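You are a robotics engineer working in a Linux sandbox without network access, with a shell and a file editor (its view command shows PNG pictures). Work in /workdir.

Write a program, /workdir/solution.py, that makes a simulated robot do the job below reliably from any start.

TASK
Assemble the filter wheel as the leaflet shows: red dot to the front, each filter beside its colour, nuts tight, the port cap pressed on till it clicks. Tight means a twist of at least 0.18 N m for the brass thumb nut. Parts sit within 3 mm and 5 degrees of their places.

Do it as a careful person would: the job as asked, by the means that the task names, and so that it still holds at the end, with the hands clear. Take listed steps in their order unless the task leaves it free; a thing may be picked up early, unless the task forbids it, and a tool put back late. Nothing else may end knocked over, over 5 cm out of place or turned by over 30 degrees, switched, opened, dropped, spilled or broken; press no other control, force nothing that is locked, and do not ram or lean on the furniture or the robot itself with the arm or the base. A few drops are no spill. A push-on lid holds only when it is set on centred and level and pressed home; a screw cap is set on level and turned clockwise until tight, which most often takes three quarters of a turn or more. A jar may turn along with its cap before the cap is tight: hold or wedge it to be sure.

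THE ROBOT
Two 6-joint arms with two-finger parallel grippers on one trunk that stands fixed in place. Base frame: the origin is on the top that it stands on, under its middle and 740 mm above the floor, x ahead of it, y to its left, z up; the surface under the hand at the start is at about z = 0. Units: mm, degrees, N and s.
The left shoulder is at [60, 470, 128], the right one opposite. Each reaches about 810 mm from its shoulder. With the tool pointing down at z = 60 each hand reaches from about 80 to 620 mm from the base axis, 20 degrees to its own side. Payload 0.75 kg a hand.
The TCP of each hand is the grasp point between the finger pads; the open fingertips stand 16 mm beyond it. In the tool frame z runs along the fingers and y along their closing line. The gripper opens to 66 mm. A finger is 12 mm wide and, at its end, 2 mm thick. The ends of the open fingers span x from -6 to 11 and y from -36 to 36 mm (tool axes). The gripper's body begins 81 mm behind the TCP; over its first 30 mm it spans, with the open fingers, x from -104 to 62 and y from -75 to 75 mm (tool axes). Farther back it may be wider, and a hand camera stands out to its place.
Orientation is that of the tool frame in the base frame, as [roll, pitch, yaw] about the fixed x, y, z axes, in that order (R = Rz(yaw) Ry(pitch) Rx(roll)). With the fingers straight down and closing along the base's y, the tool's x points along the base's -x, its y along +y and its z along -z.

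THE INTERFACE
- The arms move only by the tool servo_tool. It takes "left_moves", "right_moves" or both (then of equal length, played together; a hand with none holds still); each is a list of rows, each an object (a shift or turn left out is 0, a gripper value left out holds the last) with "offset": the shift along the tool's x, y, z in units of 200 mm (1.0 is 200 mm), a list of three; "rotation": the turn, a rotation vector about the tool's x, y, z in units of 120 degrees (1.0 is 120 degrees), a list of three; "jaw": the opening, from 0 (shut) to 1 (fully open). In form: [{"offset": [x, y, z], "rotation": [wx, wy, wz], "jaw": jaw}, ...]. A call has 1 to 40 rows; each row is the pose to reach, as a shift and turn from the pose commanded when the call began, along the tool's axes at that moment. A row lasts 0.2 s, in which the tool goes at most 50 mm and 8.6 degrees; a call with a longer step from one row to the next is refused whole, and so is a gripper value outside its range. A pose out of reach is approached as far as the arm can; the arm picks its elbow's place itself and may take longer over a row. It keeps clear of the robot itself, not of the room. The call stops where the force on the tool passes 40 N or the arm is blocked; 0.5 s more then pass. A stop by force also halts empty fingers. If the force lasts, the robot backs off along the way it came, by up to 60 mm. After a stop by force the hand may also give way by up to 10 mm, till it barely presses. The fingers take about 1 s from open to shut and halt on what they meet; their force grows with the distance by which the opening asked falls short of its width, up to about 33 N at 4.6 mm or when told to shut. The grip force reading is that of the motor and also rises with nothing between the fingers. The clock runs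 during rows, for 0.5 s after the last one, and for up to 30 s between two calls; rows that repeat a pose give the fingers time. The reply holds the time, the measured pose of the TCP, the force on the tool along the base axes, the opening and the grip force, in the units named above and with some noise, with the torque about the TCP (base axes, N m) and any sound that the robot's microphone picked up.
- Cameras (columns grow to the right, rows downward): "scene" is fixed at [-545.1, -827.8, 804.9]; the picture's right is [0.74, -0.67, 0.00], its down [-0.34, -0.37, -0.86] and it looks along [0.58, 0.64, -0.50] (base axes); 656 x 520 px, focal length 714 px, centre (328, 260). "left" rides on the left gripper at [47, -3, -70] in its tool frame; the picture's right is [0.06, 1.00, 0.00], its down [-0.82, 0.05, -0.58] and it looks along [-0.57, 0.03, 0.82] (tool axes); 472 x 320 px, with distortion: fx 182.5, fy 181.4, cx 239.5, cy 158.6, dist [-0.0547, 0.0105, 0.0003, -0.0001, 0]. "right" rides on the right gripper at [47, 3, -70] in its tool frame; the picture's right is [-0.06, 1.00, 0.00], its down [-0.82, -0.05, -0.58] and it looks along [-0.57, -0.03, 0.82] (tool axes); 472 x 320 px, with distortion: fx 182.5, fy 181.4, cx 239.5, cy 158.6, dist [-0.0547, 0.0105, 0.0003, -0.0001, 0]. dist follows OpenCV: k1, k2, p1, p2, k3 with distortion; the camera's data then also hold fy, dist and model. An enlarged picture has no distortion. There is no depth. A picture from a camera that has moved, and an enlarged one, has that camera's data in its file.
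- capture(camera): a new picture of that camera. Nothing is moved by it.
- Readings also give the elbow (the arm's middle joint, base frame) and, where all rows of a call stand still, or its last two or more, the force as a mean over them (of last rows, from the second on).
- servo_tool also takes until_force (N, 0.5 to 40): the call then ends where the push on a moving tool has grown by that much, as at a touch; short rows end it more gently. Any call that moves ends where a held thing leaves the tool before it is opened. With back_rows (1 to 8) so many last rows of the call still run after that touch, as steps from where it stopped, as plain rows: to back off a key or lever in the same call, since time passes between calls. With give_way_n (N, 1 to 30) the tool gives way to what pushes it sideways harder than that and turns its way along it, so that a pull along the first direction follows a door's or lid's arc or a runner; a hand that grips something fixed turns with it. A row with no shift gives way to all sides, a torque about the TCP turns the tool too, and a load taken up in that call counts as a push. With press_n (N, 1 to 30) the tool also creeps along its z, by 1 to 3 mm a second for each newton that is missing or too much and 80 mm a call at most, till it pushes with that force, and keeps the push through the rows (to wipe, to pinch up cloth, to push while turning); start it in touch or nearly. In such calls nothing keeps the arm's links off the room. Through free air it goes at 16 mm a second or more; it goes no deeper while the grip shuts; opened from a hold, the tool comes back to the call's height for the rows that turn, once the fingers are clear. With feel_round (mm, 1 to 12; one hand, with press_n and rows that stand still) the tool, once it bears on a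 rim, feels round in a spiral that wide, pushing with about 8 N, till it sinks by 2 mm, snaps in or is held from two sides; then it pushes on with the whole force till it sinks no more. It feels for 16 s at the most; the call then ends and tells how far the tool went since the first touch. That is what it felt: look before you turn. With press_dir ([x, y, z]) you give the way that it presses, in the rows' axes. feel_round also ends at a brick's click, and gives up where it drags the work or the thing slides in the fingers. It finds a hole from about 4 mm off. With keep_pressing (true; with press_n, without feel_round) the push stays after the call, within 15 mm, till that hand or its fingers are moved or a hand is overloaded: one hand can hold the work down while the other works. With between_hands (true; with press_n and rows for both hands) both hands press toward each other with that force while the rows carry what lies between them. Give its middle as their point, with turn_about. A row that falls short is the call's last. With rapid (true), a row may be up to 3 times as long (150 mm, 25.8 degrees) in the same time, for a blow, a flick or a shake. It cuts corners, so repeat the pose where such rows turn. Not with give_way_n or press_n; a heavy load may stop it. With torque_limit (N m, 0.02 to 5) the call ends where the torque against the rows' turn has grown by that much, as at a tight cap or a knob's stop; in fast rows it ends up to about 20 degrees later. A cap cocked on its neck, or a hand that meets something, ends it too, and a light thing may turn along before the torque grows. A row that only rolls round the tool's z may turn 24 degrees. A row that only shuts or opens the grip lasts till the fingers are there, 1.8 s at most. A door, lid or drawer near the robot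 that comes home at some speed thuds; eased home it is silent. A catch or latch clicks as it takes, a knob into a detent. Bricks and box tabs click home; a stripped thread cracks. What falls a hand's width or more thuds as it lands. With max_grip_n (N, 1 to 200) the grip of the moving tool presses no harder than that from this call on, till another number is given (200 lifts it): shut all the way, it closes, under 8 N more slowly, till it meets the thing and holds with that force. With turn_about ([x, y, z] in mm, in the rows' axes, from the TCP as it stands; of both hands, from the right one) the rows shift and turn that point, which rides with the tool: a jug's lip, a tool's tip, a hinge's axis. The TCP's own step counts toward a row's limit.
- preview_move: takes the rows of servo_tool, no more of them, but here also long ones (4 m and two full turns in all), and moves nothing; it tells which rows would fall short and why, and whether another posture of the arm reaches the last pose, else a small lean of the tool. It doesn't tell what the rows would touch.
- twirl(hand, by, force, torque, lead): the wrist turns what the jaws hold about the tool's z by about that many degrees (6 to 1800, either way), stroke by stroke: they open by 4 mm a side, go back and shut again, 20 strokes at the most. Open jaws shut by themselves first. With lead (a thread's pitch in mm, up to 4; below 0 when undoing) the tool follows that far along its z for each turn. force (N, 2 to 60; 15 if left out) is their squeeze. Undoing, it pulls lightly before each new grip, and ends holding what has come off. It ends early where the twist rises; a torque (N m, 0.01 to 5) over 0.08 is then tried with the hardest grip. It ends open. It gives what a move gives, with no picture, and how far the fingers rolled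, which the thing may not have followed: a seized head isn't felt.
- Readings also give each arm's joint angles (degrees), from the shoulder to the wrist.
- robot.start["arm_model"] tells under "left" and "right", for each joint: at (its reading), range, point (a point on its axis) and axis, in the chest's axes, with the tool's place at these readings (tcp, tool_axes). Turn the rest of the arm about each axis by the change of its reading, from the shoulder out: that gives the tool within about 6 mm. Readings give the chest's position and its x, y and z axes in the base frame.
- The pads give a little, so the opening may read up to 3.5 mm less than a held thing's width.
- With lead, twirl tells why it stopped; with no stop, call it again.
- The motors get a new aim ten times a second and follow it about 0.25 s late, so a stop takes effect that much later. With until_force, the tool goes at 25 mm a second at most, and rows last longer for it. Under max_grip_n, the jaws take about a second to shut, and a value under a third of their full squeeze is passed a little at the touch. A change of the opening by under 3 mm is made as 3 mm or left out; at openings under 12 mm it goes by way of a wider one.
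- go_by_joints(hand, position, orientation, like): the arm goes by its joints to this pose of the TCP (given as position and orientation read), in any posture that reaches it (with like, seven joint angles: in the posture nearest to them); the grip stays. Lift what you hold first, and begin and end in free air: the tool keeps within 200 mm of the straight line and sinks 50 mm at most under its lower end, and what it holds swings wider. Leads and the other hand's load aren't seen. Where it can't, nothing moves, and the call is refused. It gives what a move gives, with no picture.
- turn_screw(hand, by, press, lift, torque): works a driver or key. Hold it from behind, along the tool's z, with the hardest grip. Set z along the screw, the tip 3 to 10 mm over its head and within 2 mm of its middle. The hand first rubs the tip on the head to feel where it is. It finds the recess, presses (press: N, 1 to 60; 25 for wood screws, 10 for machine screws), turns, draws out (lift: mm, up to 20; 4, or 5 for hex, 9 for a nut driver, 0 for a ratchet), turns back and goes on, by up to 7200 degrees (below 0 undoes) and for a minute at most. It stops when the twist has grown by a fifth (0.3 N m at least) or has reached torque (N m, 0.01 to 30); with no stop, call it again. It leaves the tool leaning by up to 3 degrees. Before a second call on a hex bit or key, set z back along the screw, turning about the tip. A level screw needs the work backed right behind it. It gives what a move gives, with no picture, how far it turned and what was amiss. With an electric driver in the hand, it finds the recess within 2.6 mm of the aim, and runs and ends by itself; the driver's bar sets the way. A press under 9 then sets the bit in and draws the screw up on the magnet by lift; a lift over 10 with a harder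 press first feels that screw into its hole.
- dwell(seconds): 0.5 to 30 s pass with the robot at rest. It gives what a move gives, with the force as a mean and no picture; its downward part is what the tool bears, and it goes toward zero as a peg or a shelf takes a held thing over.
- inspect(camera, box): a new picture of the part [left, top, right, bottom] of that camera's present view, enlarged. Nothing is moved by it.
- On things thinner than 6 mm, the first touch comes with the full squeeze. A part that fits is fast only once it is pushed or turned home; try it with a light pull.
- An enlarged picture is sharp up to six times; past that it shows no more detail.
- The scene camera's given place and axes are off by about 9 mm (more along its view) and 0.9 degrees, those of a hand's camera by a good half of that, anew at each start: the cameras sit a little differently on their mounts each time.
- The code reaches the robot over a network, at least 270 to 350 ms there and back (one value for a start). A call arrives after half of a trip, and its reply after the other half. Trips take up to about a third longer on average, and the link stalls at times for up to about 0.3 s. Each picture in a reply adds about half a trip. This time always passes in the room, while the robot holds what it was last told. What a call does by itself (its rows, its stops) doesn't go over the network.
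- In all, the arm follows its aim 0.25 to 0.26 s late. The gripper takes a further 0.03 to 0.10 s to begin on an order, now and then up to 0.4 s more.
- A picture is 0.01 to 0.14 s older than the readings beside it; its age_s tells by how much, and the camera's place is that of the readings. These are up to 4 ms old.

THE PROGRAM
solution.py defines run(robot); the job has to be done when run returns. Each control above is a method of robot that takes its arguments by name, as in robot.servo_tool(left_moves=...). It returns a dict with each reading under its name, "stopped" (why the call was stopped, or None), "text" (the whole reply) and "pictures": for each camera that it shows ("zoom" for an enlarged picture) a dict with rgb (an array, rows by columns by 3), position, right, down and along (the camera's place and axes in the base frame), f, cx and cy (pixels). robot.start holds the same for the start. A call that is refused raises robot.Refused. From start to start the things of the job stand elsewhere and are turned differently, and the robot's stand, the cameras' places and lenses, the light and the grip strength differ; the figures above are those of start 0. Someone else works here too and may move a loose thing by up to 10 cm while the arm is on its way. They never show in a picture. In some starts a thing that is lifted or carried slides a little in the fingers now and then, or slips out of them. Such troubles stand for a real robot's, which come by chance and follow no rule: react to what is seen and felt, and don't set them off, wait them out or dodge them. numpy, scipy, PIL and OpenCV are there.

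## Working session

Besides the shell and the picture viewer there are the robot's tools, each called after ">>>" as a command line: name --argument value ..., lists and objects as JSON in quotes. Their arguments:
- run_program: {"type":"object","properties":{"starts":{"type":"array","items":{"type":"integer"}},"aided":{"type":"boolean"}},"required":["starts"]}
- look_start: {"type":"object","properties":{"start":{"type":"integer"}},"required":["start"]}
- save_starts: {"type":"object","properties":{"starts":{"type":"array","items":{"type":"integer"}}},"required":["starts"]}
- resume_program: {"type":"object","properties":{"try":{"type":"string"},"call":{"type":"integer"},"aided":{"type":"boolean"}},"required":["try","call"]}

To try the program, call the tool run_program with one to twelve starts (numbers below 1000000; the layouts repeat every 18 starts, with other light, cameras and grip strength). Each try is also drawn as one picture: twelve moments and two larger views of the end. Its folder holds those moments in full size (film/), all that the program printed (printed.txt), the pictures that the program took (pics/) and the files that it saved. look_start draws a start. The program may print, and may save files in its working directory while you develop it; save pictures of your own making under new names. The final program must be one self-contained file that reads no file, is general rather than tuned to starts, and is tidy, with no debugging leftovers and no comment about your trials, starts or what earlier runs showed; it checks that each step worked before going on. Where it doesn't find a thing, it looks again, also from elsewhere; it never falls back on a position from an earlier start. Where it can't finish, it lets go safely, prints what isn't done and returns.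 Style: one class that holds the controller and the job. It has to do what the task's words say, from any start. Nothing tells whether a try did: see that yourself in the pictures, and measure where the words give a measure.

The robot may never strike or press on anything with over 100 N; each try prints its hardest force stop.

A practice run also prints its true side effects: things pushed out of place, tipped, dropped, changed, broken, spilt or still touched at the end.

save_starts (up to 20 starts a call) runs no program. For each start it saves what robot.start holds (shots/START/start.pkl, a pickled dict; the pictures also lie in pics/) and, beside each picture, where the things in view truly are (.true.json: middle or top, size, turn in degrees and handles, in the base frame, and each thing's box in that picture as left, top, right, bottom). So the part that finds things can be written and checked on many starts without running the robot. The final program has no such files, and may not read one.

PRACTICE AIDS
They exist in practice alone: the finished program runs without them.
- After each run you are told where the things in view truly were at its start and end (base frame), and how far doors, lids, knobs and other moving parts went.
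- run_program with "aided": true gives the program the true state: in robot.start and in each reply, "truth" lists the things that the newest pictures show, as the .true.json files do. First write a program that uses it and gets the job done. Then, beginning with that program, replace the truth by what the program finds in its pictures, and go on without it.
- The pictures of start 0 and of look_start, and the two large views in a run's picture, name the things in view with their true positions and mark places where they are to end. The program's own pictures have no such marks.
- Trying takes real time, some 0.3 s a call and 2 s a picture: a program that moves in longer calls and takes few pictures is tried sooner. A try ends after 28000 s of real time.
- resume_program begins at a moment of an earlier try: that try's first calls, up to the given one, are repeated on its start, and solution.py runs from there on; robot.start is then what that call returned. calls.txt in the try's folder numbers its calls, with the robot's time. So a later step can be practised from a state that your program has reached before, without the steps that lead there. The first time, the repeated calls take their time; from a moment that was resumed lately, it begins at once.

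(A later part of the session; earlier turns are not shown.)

>>> run_program --starts '[1]'

```text
start 1: the program ran to its end; ended at 13 s after 14 calls; force stops 0; side effects: none; picture: runs/004_start1/film.png
truly, at the start (base frame, mm): thrust bush middle [466.0, 34.0, 5.0], turned -103.0 degrees; pocket wheel middle [248.0, -110.0, 11.0], turned 132.0 degrees; red filter cell middle [389.0, -86.0, 8.0], turned -80.0 degrees; orange filter cell middle [467.0, -166.0, 8.0], turned 99.0 degrees; yellow filter cell middle [131.0, -249.0, 8.0], turned 106.0 degrees; green filter cell middle [361.0, 170.0, 8.0], turned 172.0 degrees; teal filter cell middle [383.0, -192.0, 8.0], turned -151.0 degrees; blue filter cell middle [370.0, -266.0, 8.0], turned 175.0 degrees; purple filter cell middle [436.0, 169.0, 8.0], turned -116.0 degrees; grey filter cell middle [456.0, -237.0, 8.0], turned -118.0 degrees; clear wheel cover middle [138.0, 221.0, 13.0], turned 37.0 degrees; brass thumb nut middle [350.0, 283.0, 7.0], turned -98.0 degrees; brass thumb nut middle [390.0, 224.0, 7.0], turned -119.0 degrees; brass thumb nut middle [299.0, 269.0, 7.0], turned -89.0 degrees; port cap middle [356.0, 346.0, 6.0], turned -115.0 degrees; filter wheel leaflet middle [602.0, 64.0, 133.0], turned -91.0 degrees
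truly, at the end (base frame, mm): thrust bush middle [466.0, 34.0, 5.0], turned -103.0 degrees; pocket wheel middle [248.0, -110.0, 11.0], turned 132.0 degrees; red filter cell middle [389.0, -86.0, 8.0], turned -80.0 degrees; orange filter cell middle [467.0, -166.0, 8.0], turned 99.0 degrees; yellow filter cell middle [131.0, -249.0, 8.0], turned 106.0 degrees; green filter cell middle [361.0, 170.0, 8.0], turned 172.0 degrees; teal filter cell middle [383.0, -192.0, 8.0], turned -151.0 degrees; blue filter cell middle [370.0, -266.0, 8.0], turned 175.0 degrees; purple filter cell middle [436.0, 169.0, 8.0], turned -116.0 degrees; grey filter cell middle [456.0, -237.0, 8.0], turned -118.0 degrees; clear wheel cover middle [138.0, 221.0, 13.0], turned 37.0 degrees; brass thumb nut middle [350.0, 283.0, 7.0], turned -98.0 degrees; brass thumb nut middle [390.0, 224.0, 7.0], turned -119.0 degrees; brass thumb nut middle [299.0, 269.0, 7.0], turned -89.0 degrees; port cap middle [356.0, 346.0, 6.0], turned -115.0 degrees; filter wheel leaflet middle [602.0, 64.0, 133.0], turned -91.0 degrees
txt', 'pics'] True
left [300, 330, 260] clock: 1.8
left_position: [301.6, 330.0, 258.1]
left_orientation: [-179.8, -0.1, -179.9]
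left_ft_force: [3.6, -1.4, 1.4]
left_ft_torque: [-0.06, -0.21, 0.02]
left_finger_gap: 66.1
left_gripper_force: 0.0
left_joint angles: [29.9, -15.0, 0.0, 100.2, 0.3, 94.8, 30.0]
left_elbow: [43.1, 480.0, 432.8]
right_position: [302.2, -182.8, 263.7]
right_orientation: [-179.4, -0.5, -179.7]
right_ft_force: [0.8, -0.9, -0.1]
right_ft_torque: [0.03, 0.02, 0.01]
right_finger_gap: 66.1
right_gripper_force: 0.1
right_joint angles: [49.8, 4.2, 0.0, 78.1, 0.0, 98.6, 49.5]
right_elbow: [112.1, -408.0, 423.0]
left joints allow a turn about the tool's z of: [200.0, -140.0]
chest position: [0.1, 0.1, 128.1]
chest axes: [[1.0, 0.0, 0.0], [0.0, 1.0, 0.0], [0.0, 0.0, 1.0]] []
right [300, -330, 260] clock: 3.5
left_position: [301.1, 330.0, 257.7]
left_orientation: [-179.8, -0.2, -180.0]
left_ft_force: [4.2, -3.0, 1.9]
left_ft_torque: [-0.01, -0.13, -0.01]
left_finger_gap: 66.1
left_gripper_force: 0.0
left_joint angles: [29.9, -15.0, 0.0, 100.3, 0.3, 94.8, 29.9]
left_elbow: [43.1, 480.0, 432.8]
right_position: [302.3, -327.7, 260.5]
right_orientation: [-180.0, -0.3, 180.0]
right_ft_force: [4.8, 2.8, 3.1]
right_ft_torque: [-0.09, 0.06, 0.0]
right_finger_gap: 66.1
right_gripper_force: 0.1
right_joint angles: [30.3, -14.4, 0.0, 99.3, 0.2, 95.4, 30.2]
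right_elbow: [44.9, -478.1, 433.0]
right joints allow a turn about the tool's z of: [140.0, -200.0]
chest position: [0.1, 0.1, 128.1]
chest axes: [[1.0, 0.0, 0.0], [0.0, 1.0, 0.0], [0.0, 0.0, 1.0]] []
right [400, 40, 200] clock: 8.8
left_position: [301.1, 330.0, 257.7]
left_orientation: [-179.8, -0.2, -180.0]
left_ft_force: [3.6, -1.9, 2.4]
left_ft_torque: [-0.02, -0.18, 0.03]
left_finger_gap: 66.1
left_gripper_force: 0.1
left_joint angles: [29.9, -15.0, 0.0, 100.3, 0.3, 94.8, 29.9]
left_elbow: [43.1, 480.0, 432.8]
right_position: [393.5, 15.2, 212.2]
right_orientation: [178.6, 23.7, 179.4]
right_ft_force: [-0.2, -2.0, 1.5]
right_ft_torque: [0.14, -0.05, 0.04]
right_finger_gap: 66.1
right_gripper_force: 0.0
right_joint angles: [62.3, 51.7, 0.0, 13.1, -20.8, 101.8, 55.8]
right_elbow: [186.8, -228.9, 267.2]
right hand out of reach, approached as far as the arm can: row 10 (row 10: the arm is stretched; short by 27.0 mm and 2.0 degrees)
right joints allow a turn about the tool's z of: [120.0, -230.0]
chest position: [0.1, 0.1, 128.1]
chest axes: [[1.0, 0.0, 0.0], [0.0, 1.0, 0.0], [0.0, 0.0, 1.0]] []
taken
```

```bash
cd /workdir; head -3 runs/004_start1/printed.txt; cat > mont.py <<'E'
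import sys,cv2,numpy as np
def mont(files,out,cols=2,scale=1.0,label=True):
    ims=[cv2.imread(f) if isinstance(f,str) else f for f in files]
    if scale!=1: ims=[cv2.resize(i,None,fx=scale,fy=scale,interpolation=cv2.INTER_AREA if scale<1 else cv2.INTER_CUBIC) for i in ims]
    H=max(i.shape[0] for i in ims);W=max(i.shape[1] for i in ims)
    rows=(len(ims)+cols-1)//cols
    M=np.zeros((rows*H,cols*W,3),np.uint8)
    for k,i in enumerate(ims):
        i=i.copy()
        if label and isinstance(files[k],str): cv2.putText(i,files[k].split('/')[-1][:-4] if 'shots' not in files[k] else files[k].split('/')[1],(3,14),0,0.5,(0,0,255),1)
        M[k//cols*H:k//cols*H+i.shape[0],k%cols*W:k%cols*W+i.shape[1]]=i
    cv2.imwrite(out,M)
if __name__=='__main__':
    mont(sys.argv[4:],sys.argv[1],int(sys.argv[2]),float(sys.argv[3]))
E
ls runs/004_start1/pics/*.png; python3 mont.py /tmp/a.png 2 1 runs/004_start1/pics/00[1-4]_zoom.png;  python3 mont.py /tmp/b.png 3 1 runs/004_start1/pics/00[5-9]*.png runs/004_start1/pics/01*.png
```

```text
/workdir/runs/004_start1 ['.link', 'solution.py', 'printed.txt', 'pics'] True
left [300, 330, 260] clock: 1.8
left_position: [301.6, 330.0, 258.1]
runs/004_start1/pics/000_left.png
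runs/004_start1/pics/000_right.png
runs/004_start1/pics/000_scene.png
runs/004_start1/pics/003_zoom.png
runs/004_start1/pics/004_zoom.png
runs/004_start1/pics/005_zoom.png
runs/004_start1/pics/006_zoom.png
runs/004_start1/pics/009_right.png
runs/004_start1/pics/010_zoom.png
runs/004_start1/pics/011_zoom.png
runs/004_start1/pics/012_zoom.png
runs/004_start1/pics/014_zoom.png
runs/004_start1/pics/015_zoom.png
runs/004_start1/pics/016_zoom.png
```

View /tmp/a.png

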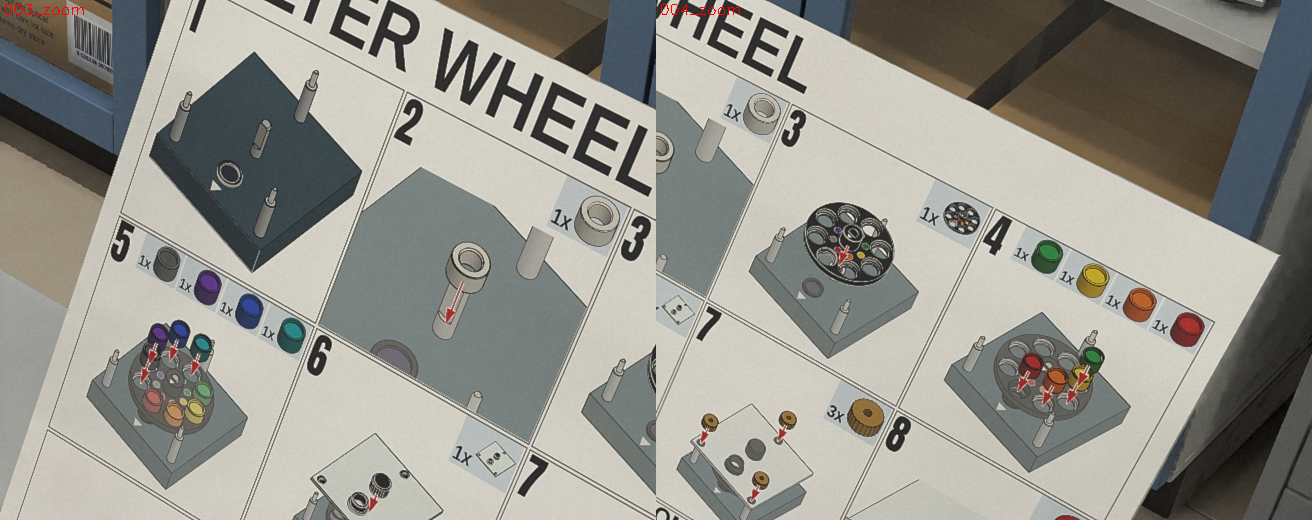

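View /tmp/b.png

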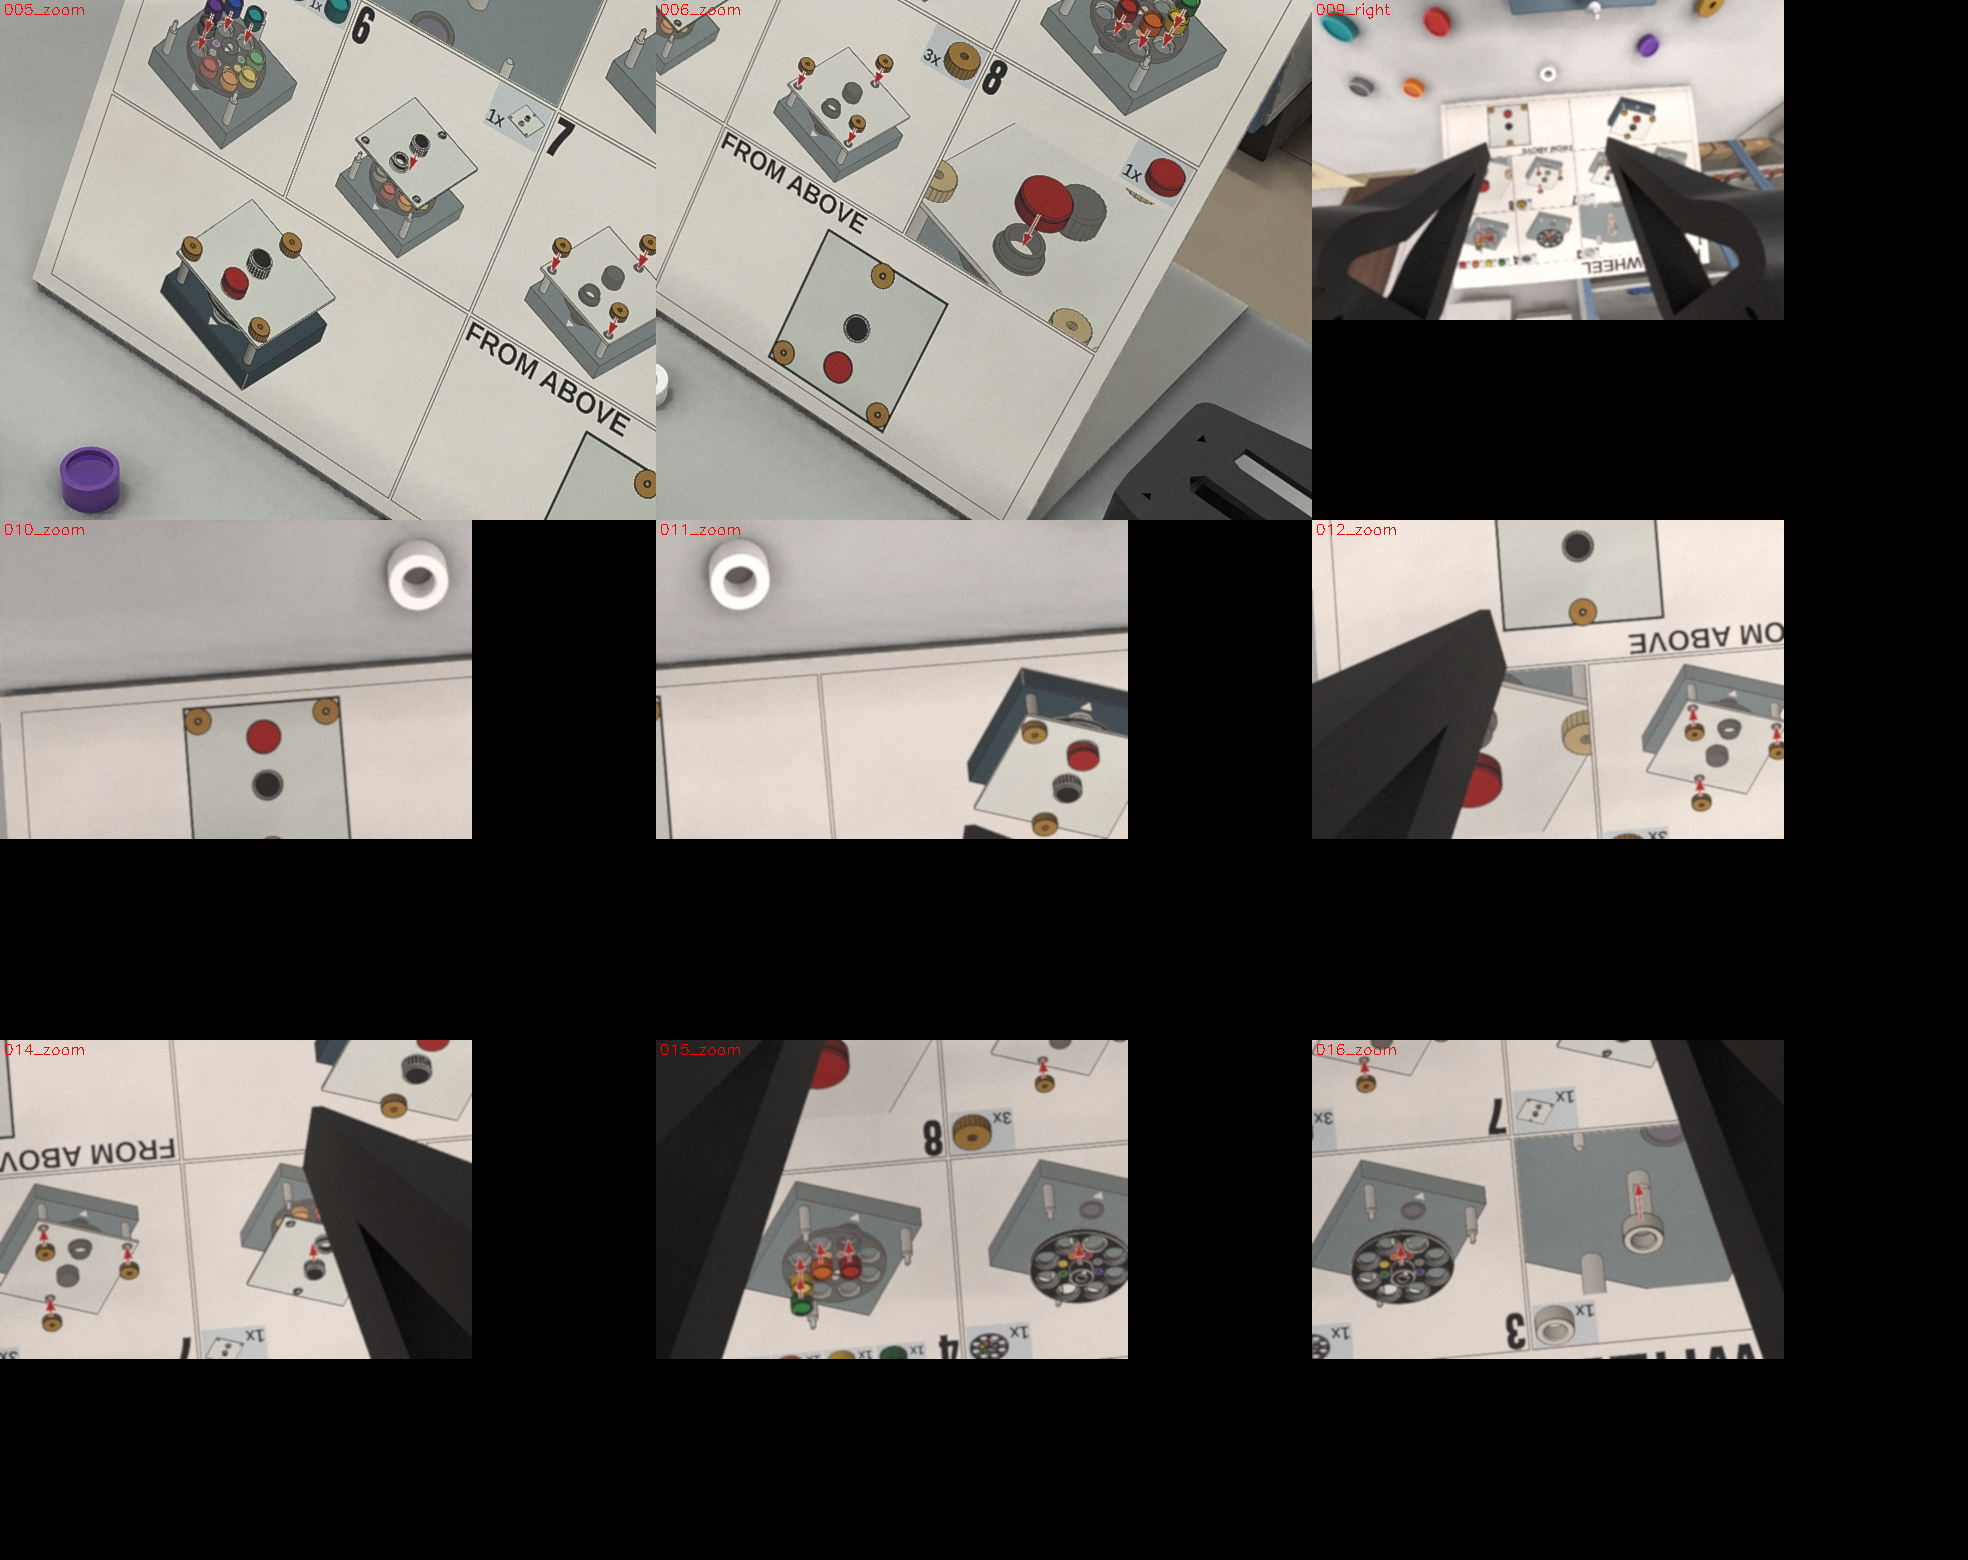

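```bash
cd /workdir; cat > ext.py <<'E'
import pickle,cv2,sys,glob,os
for d in glob.glob('shots/*'):
    p=pickle.load(open(d+'/start.pkl','rb'))['pictures']
    for c in p:
        if not os.path.exists(f'{d}/{c}.png'): cv2.imwrite(f'{d}/{c}.png',p[c]['rgb'][:,:,::-1])
E
python3 ext.py; python3 mont.py /tmp/a.png 3 1 shots/{2,3,4,5,6,7,8,9,10}/scene.png; python3 mont.py /tmp/b.png 3 1 shots/{11,12,13,14,15,16,17,0,1}/scene.png
```

```text
(no output)
```

View /tmp/a.png

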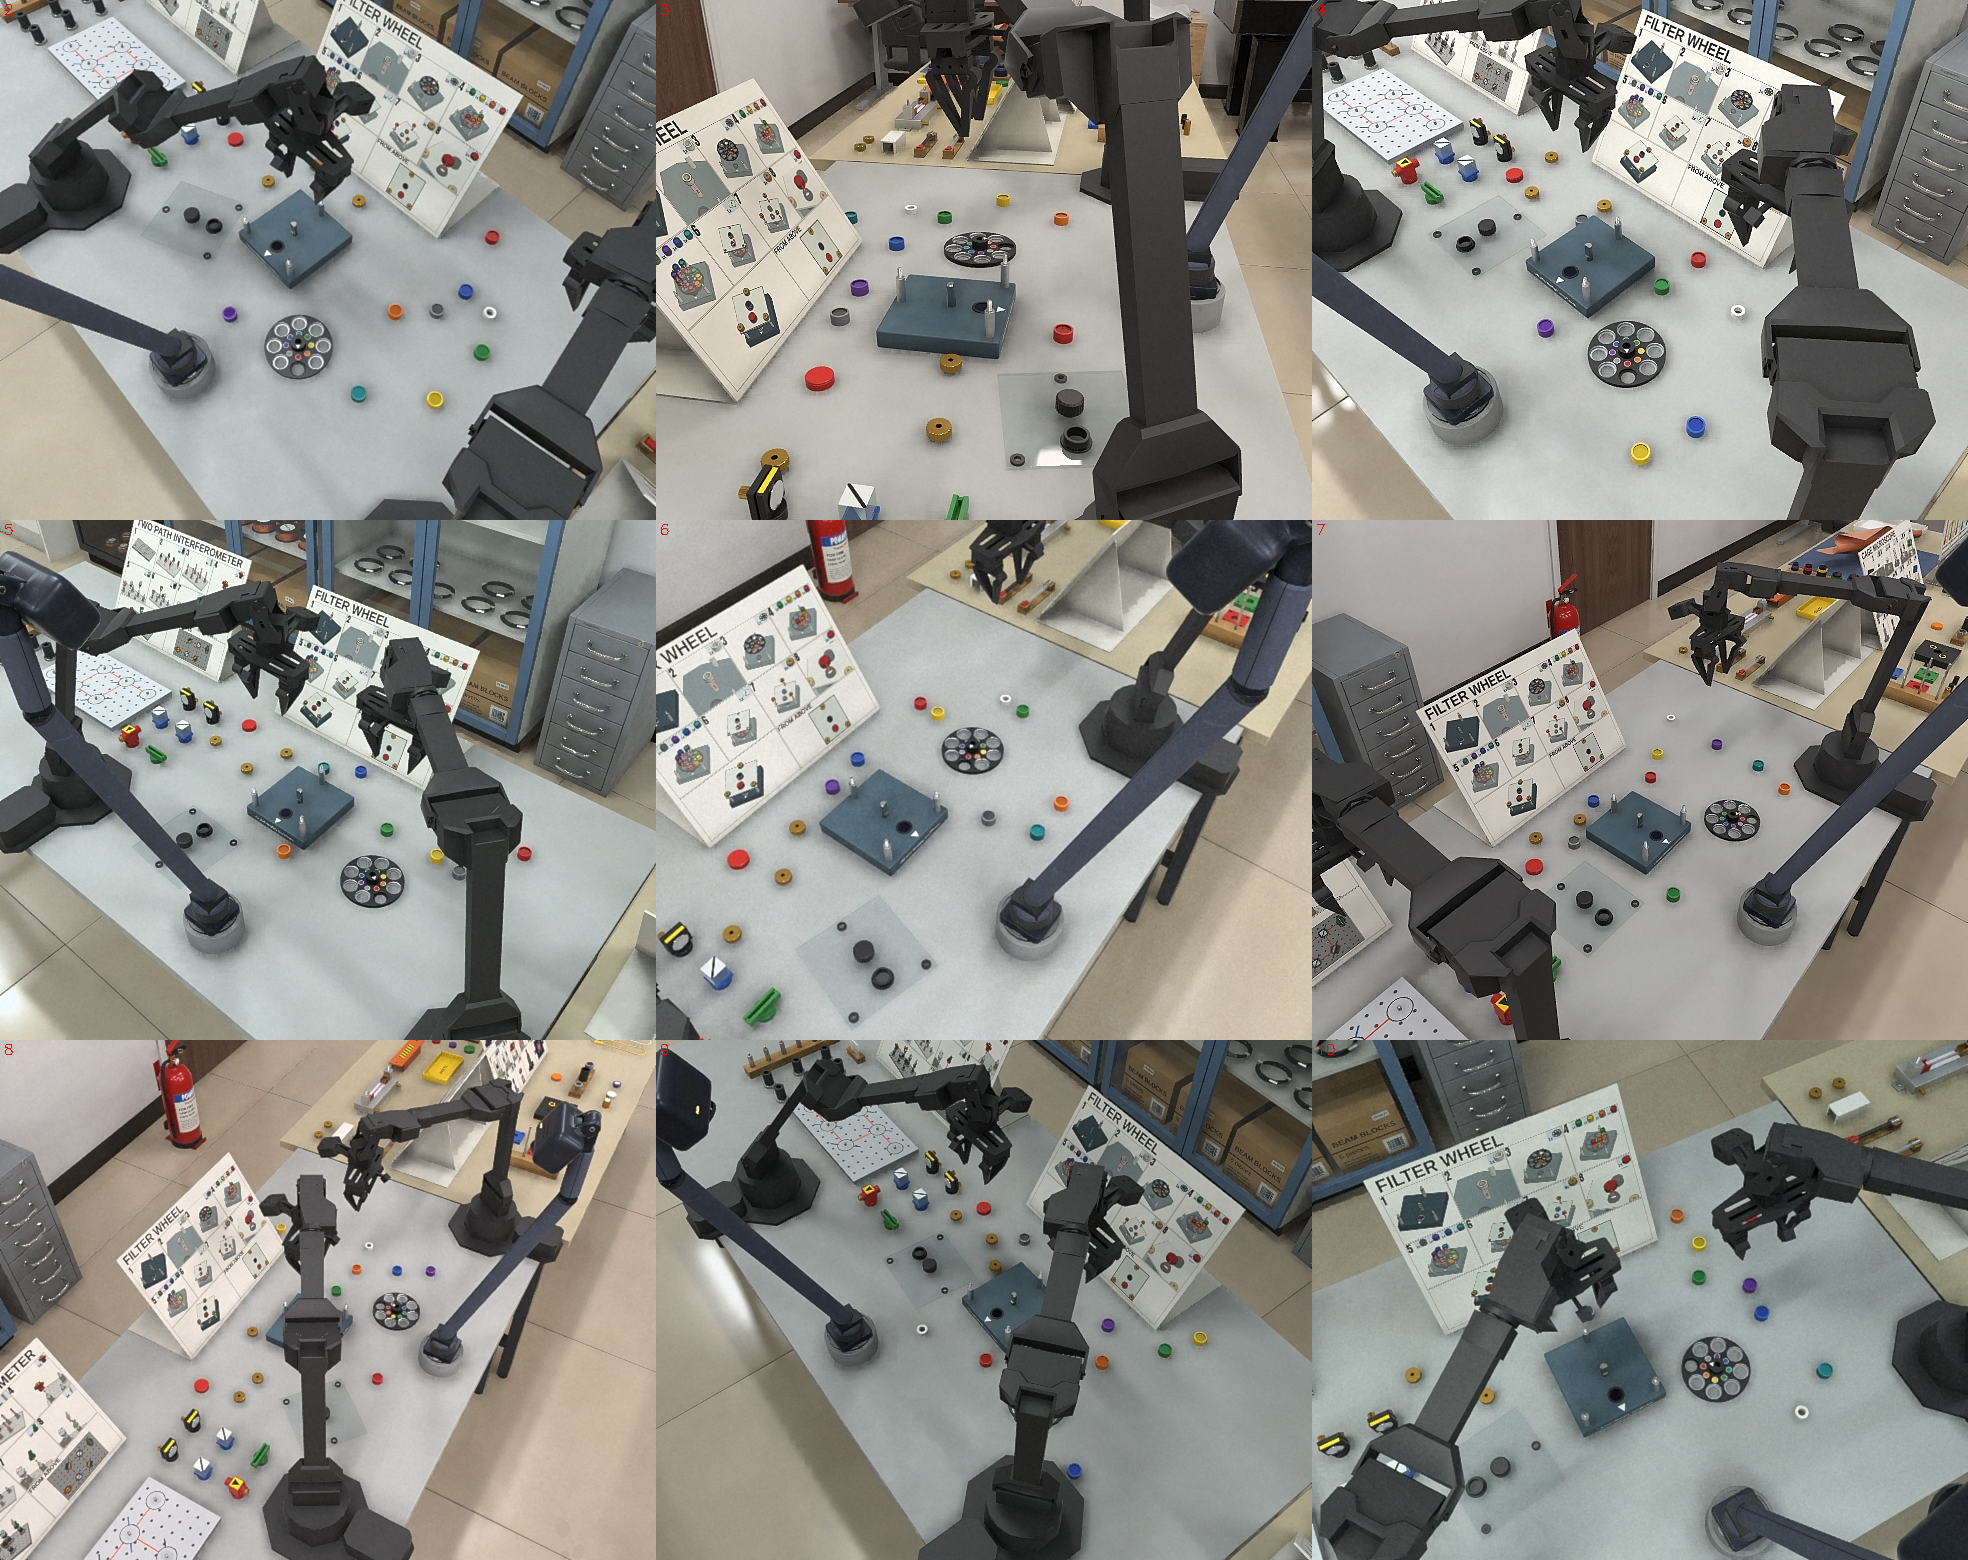

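View /tmp/b.png

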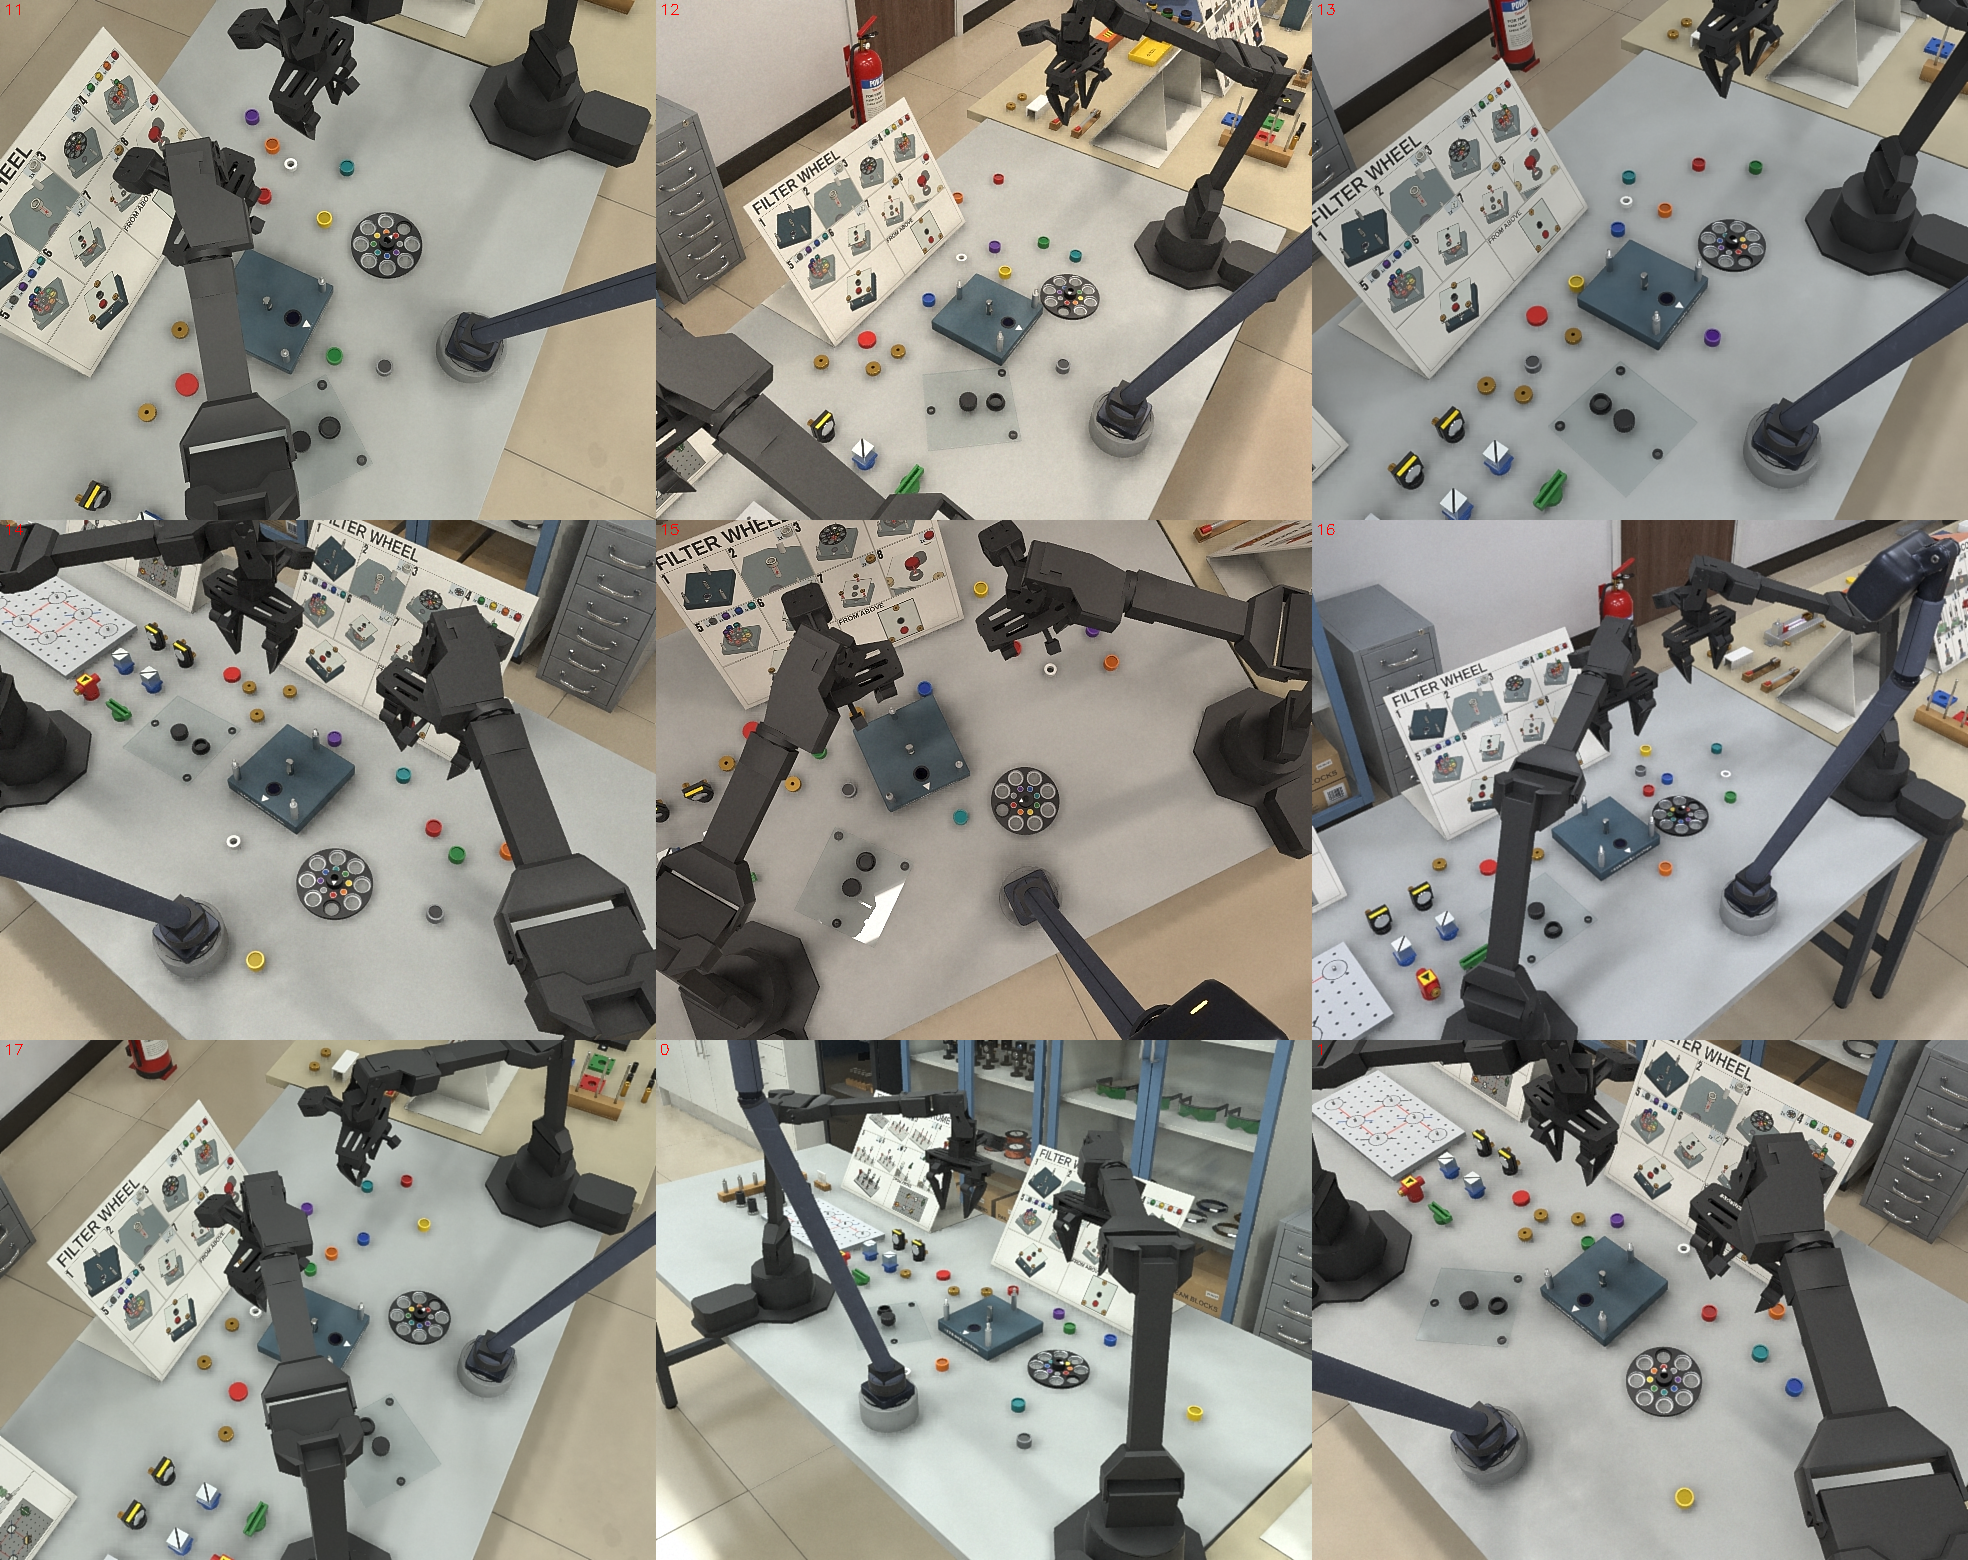

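```bash
mkdir -p /workdir/dev; cd /workdir; cat > dev/h.py <<'E'
import numpy as np, pickle, time
from scipy.spatial.transform import Rotation as Rot
D=np.diag([-1.,1,-1])
def Rz(a): return Rot.from_euler('z',a,degrees=True).as_matrix()
def Ry(a): return Rot.from_euler('y',a,degrees=True).as_matrix()
def Rx(a): return Rot.from_euler('x',a,degrees=True).as_matrix()
def pose(r,h):
    return np.array(r[h+'_position']), Rot.from_euler('xyz',r[h+'_orientation'],degrees=True).as_matrix()
class Log:
    def __init__(s,robot):
        s._r=robot; s.start=robot.start; s.Refused=robot.Refused; s.log=[('start',{},robot.start,None)]; s.tag=None
    def __getattr__(s,n):
        f=getattr(s._r,n)
        def g(**k):
            t=time.time(); r=f(**k); r['_real']=time.time()-t; s.log.append((n,k,r,s.tag)); return r
        return g
    def save(s): pickle.dump(s.log,open('log.pkl','wb'))
class C:
    def __init__(s,robot):
        s.robot=Log(robot); s.r=robot.start
        s.cmd={h:pose(s.r,h) for h in ('left','right')}
    def path(s,h,poses,jaw=None,**kw):
        p0,R0=s.cmd[h]; rows=[]
        for p,R in poses:
            d=R0.T@(np.array(p)-p0); w=Rot.from_matrix(R0.T@R).as_rotvec(degrees=True)
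            rows.append(dict(offset=[float(x) for x in d/200],rotation=[float(x) for x in w/120]))
            if jaw is not None: rows[-1]['jaw']=jaw
        s.r=s.robot.servo_tool(**{h+'_moves':rows},**kw)
        s.cmd[h]=(np.array(poses[-1][0],float),poses[-1][1]); s.r['_cmd']=s.cmd[h]
        return s.r
    def go(s,h,p,R=None,jaw=None,hold=0,step=40,**kw):
        p0,R0=s.cmd[h]; p=np.array(p,float)
        if R is None: R=R0
        w=Rot.from_matrix(R0.T@R).as_rotvec(degrees=True)
        n=int(max(np.ceil(np.linalg.norm(p-p0)/step),np.ceil(np.linalg.norm(w)/8),1))
        P=[(p0+(p-p0)*(i+1)/n,R0@Rot.from_rotvec(w*(i+1)/n,degrees=True).as_matrix()) for i in range(n)]
        return s.path(h,P+[P[-1]]*hold,jaw,**kw)
    def err(s,h):
        p,R=pose(s.r,h); pc,Rc=s.cmd[h]
        return np.round(p-pc,1),np.round(Rot.from_matrix(R@Rc.T).as_rotvec(degrees=True),1)
    def zoom(s,cam,P,rad):
        pic=s.pic[cam]
        d=np.array(P)-pic['position']; z=d@pic['along']
        u=pic['cx']+pic['f']*(d@pic['right'])/z; v=pic['cy']+pic['f']*(d@pic['down'])/z; r=pic['f']*rad/z
        H,W=pic['rgb'].shape[:2]
        return s.robot.inspect(camera=cam,box=[int(max(u-r*W/H,0)),int(max(v-r,0)),int(min(u+r*W/H,W)),int(min(v+r,H))])
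    def cap(s,cam):
        r=s.robot.capture(camera=cam); s.pic=getattr(s,'pic',{}); s.pic[cam]=r['pictures'][cam]; return r
E
cat > solution.py <<'E'
import sys; sys.path.insert(0,'/workdir/dev')
from h import *
def run(robot):
    c=C(robot); h='left'
    try:
        c.go('right',[300,-330,260],D)
        p=np.array([280,80,130.])
        c.go(h,p,D); print(c.err(h))
        for i in range(2): c.r=c.robot.dwell(seconds=1); print('dwell',c.err(h))
        for ax in range(3):
            for sg in (1,-1):
                for i in range(8):
                    p[ax]+=sg*1.0; c.go(h,p); print(ax,sg,p,c.r['left_position'],c.err(h),c.r['left_ft_force'],c.r['clock'])
        print(c.r.keys())
        for k in range(3):
            p+=[3,-2,1]
            P=[]
            for i in range(16):
                a=6*(1-i/16)*(-1)**i
                P.append((p+a*np.array([0.8,0.1,0.6]),D))
            c.path(h,P+[(p,D)]); print('dither',c.err(h))
        print([ (n,round(r.get('_real',0),2)) for n,k,r,t in c.robot.log][-8:])
    finally: c.robot.save()
E
```

```text
(no output)
```

>>> run_program --starts '[1]'

```text
start 1: the program ran to its end; ended at 73 s after 55 calls; force stops 0; side effects: none; picture: runs/005_start1/film.png
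truly, at the start (base frame, mm): thrust bush middle [466.0, 34.0, 5.0], turned -103.0 degrees; pocket wheel middle [248.0, -110.0, 11.0], turned 132.0 degrees; red filter cell middle [389.0, -86.0, 8.0], turned -80.0 degrees; orange filter cell middle [467.0, -166.0, 8.0], turned 99.0 degrees; yellow filter cell middle [131.0, -249.0, 8.0], turned 106.0 degrees; green filter cell middle [361.0, 170.0, 8.0], turned 172.0 degrees; teal filter cell middle [383.0, -192.0, 8.0], turned -151.0 degrees; blue filter cell middle [370.0, -266.0, 8.0], turned 175.0 degrees; purple filter cell middle [436.0, 169.0, 8.0], turned -116.0 degrees; grey filter cell middle [456.0, -237.0, 8.0], turned -118.0 degrees; clear wheel cover middle [138.0, 221.0, 13.0], turned 37.0 degrees; brass thumb nut middle [350.0, 283.0, 7.0], turned -98.0 degrees; brass thumb nut middle [390.0, 224.0, 7.0], turned -119.0 degrees; brass thumb nut middle [299.0, 269.0, 7.0], turned -89.0 degrees; port cap middle [356.0, 346.0, 6.0], turned -115.0 degrees; filter wheel leaflet middle [602.0, 64.0, 133.0], turned -91.0 degrees
truly, at the end (base frame, mm): thrust bush middle [466.0, 34.0, 5.0], turned -103.0 degrees; pocket wheel middle [248.0, -110.0, 11.0], turned 132.0 degrees; red filter cell middle [389.0, -86.0, 8.0], turned -80.0 degrees; orange filter cell middle [467.0, -166.0, 8.0], turned 99.0 degrees; yellow filter cell middle [131.0, -249.0, 8.0], turned 106.0 degrees; green filter cell middle [361.0, 170.0, 8.0], turned 172.0 degrees; teal filter cell middle [383.0, -192.0, 8.0], turned -151.0 degrees; blue filter cell middle [370.0, -266.0, 8.0], turned 175.0 degrees; purple filter cell middle [436.0, 169.0, 8.0], turned -116.0 degrees; grey filter cell middle [456.0, -237.0, 8.0],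 turned -118.0 degrees; clear wheel cover middle [138.0, 221.0, 13.0], turned 37.0 degrees; brass thumb nut middle [350.0, 283.0, 7.0], turned -98.0 degrees; brass thumb nut middle [390.0, 224.0, 7.0], turned -119.0 degrees; brass thumb nut middle [299.0, 269.0, 7.0], turned -89.0 degrees; port cap middle [356.0, 346.0, 6.0], turned -115.0 degrees; filter wheel leaflet middle [602.0, 64.0, 133.0], turned -91.0 degrees
array([0.2, 0. , 0.4])) [-3.2, 5.1, -1.3] 44.0
2 1 [280.  80. 133.] [280.8, 82.1, 132.3] (array([ 0.8,  2.1, -0.7]), array([0.2, 0. , 0.4])) [-2.9, 6.1, -2.2] 45.1
2 1 [280.  80. 134.] [280.6, 82.1, 133.0] (array([ 0.6,  2.1, -1. ]), array([0.3, 0. , 0.4])) [-2.1, 5.7, -2.1] 46.2
2 1 [280.  80. 135.] [280.6, 82.2, 133.7] (array([ 0.6,  2.2, -1.3]), array([0.4, 0. , 0.4])) [-2.9, 4.0, -1.1] 47.3
2 1 [280.  80. 136.] [280.5, 82.2, 134.1] (array([ 0.5,  2.2, -1.9]), array([0.4, 0.1, 0.4])) [-1.7, 5.1, -2.3] 48.4
2 1 [280.  80. 137.] [280.5, 81.9, 135.3] (array([ 0.5,  1.9, -1.7]), array([0.4, 0.1, 0.4])) [-1.8, 3.9, -1.8] 49.6
2 1 [280.  80. 138.] [280.4, 81.8, 135.7] (array([ 0.4,  1.8, -2.3]), array([0.4, 0.1, 0.4])) [-2.4, 3.6, -2.9] 50.7
2 -1 [280.  80. 137.] [280.3, 81.7, 135.8] (array([ 0.3,  1.7, -1.2]), array([0.4, 0.1, 0.4])) [-1.5, 3.1, -1.4] 51.8
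2 -1 [280.  80. 136.] [280.2, 81.7, 135.8] (array([ 0.2,  1.7, -0.2]), array([0.4, 0.1, 0.4])) [-1.4, 2.7, -0.4] 52.8
2 -1 [280.  80. 135.] [280.6, 81.1, 136.2] (array([0.6, 1.1, 1.2]), array([0.3, 0. , 0.4])) [-0.2, 1.3, 0.4] 54.0
2 -1 [280.  80. 134.] [280.8, 80.7, 136.2] (array([0.8, 0.7, 2.2]), array([ 0.2, -0.1,  0.4])) [0.1, 1.0, 0.9] 55.1
2 -1 [280.  80. 133.] [280.9, 80.0, 136.1] (array([0.9, 0. , 3.1]), array([ 0. , -0.2,  0.4])) [0.0, -0.3, 2.5] 56.2
2 -1 [280.  80. 132.] [281.3, 80.2, 135.4] (array([1.3, 0.2, 3.4]), array([-0.1, -0.2,  0.4])) [1.0, -1.4, 2.0] 57.3
2 -1 [280.  80. 131.] [281.3, 80.2, 135.0] (array([1.3, 0.2, 4. ]), array([-0.1, -0.2,  0.4])) [0.7, -1.3, 1.5] 58.4
2 -1 [280.  80. 130.] [281.2, 80.2, 133.6] (array([1.2, 0.2, 3.6]), array([-0.1, -0.2,  0.4])) [0.7, -1.3, 2.6] 59.6
dict_keys(['stopped', 'text', 'clock', 'left_position', 'left_orientation', 'left_ft_force', 'left_ft_torque', 'left_finger_gap', 'left_gripper_force', 'left_joint angles', 'left_elbow', 'right_position', 'right_orientation', 'right_ft_force', 'right_ft_torque', 'right_finger_gap', 'right_gripper_force', 'right_joint angles', 'right_elbow', "left joints allow a turn about the tool's z of", 'chest position', 'chest axes', 'pictures', '_real', '_cmd'])
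dither (array([-0.1,  0.3,  2.4]), array([ 0. , -0.2,  0.4]))
dither (array([-0.3,  0.6,  1.9]), array([ 0. , -0.2,  0.3]))
dither (array([-0.3,  0.5,  2.5]), array([ 0. , -0.1,  0.3]))
[('servo_tool', 0.93), ('servo_tool', 0.69), ('servo_tool', 0.7), ('servo_tool', 0.65), ('servo_tool', 0.74), ('servo_tool', 2.87), ('servo_tool', 2.98), ('servo_tool', 3.46)]
```

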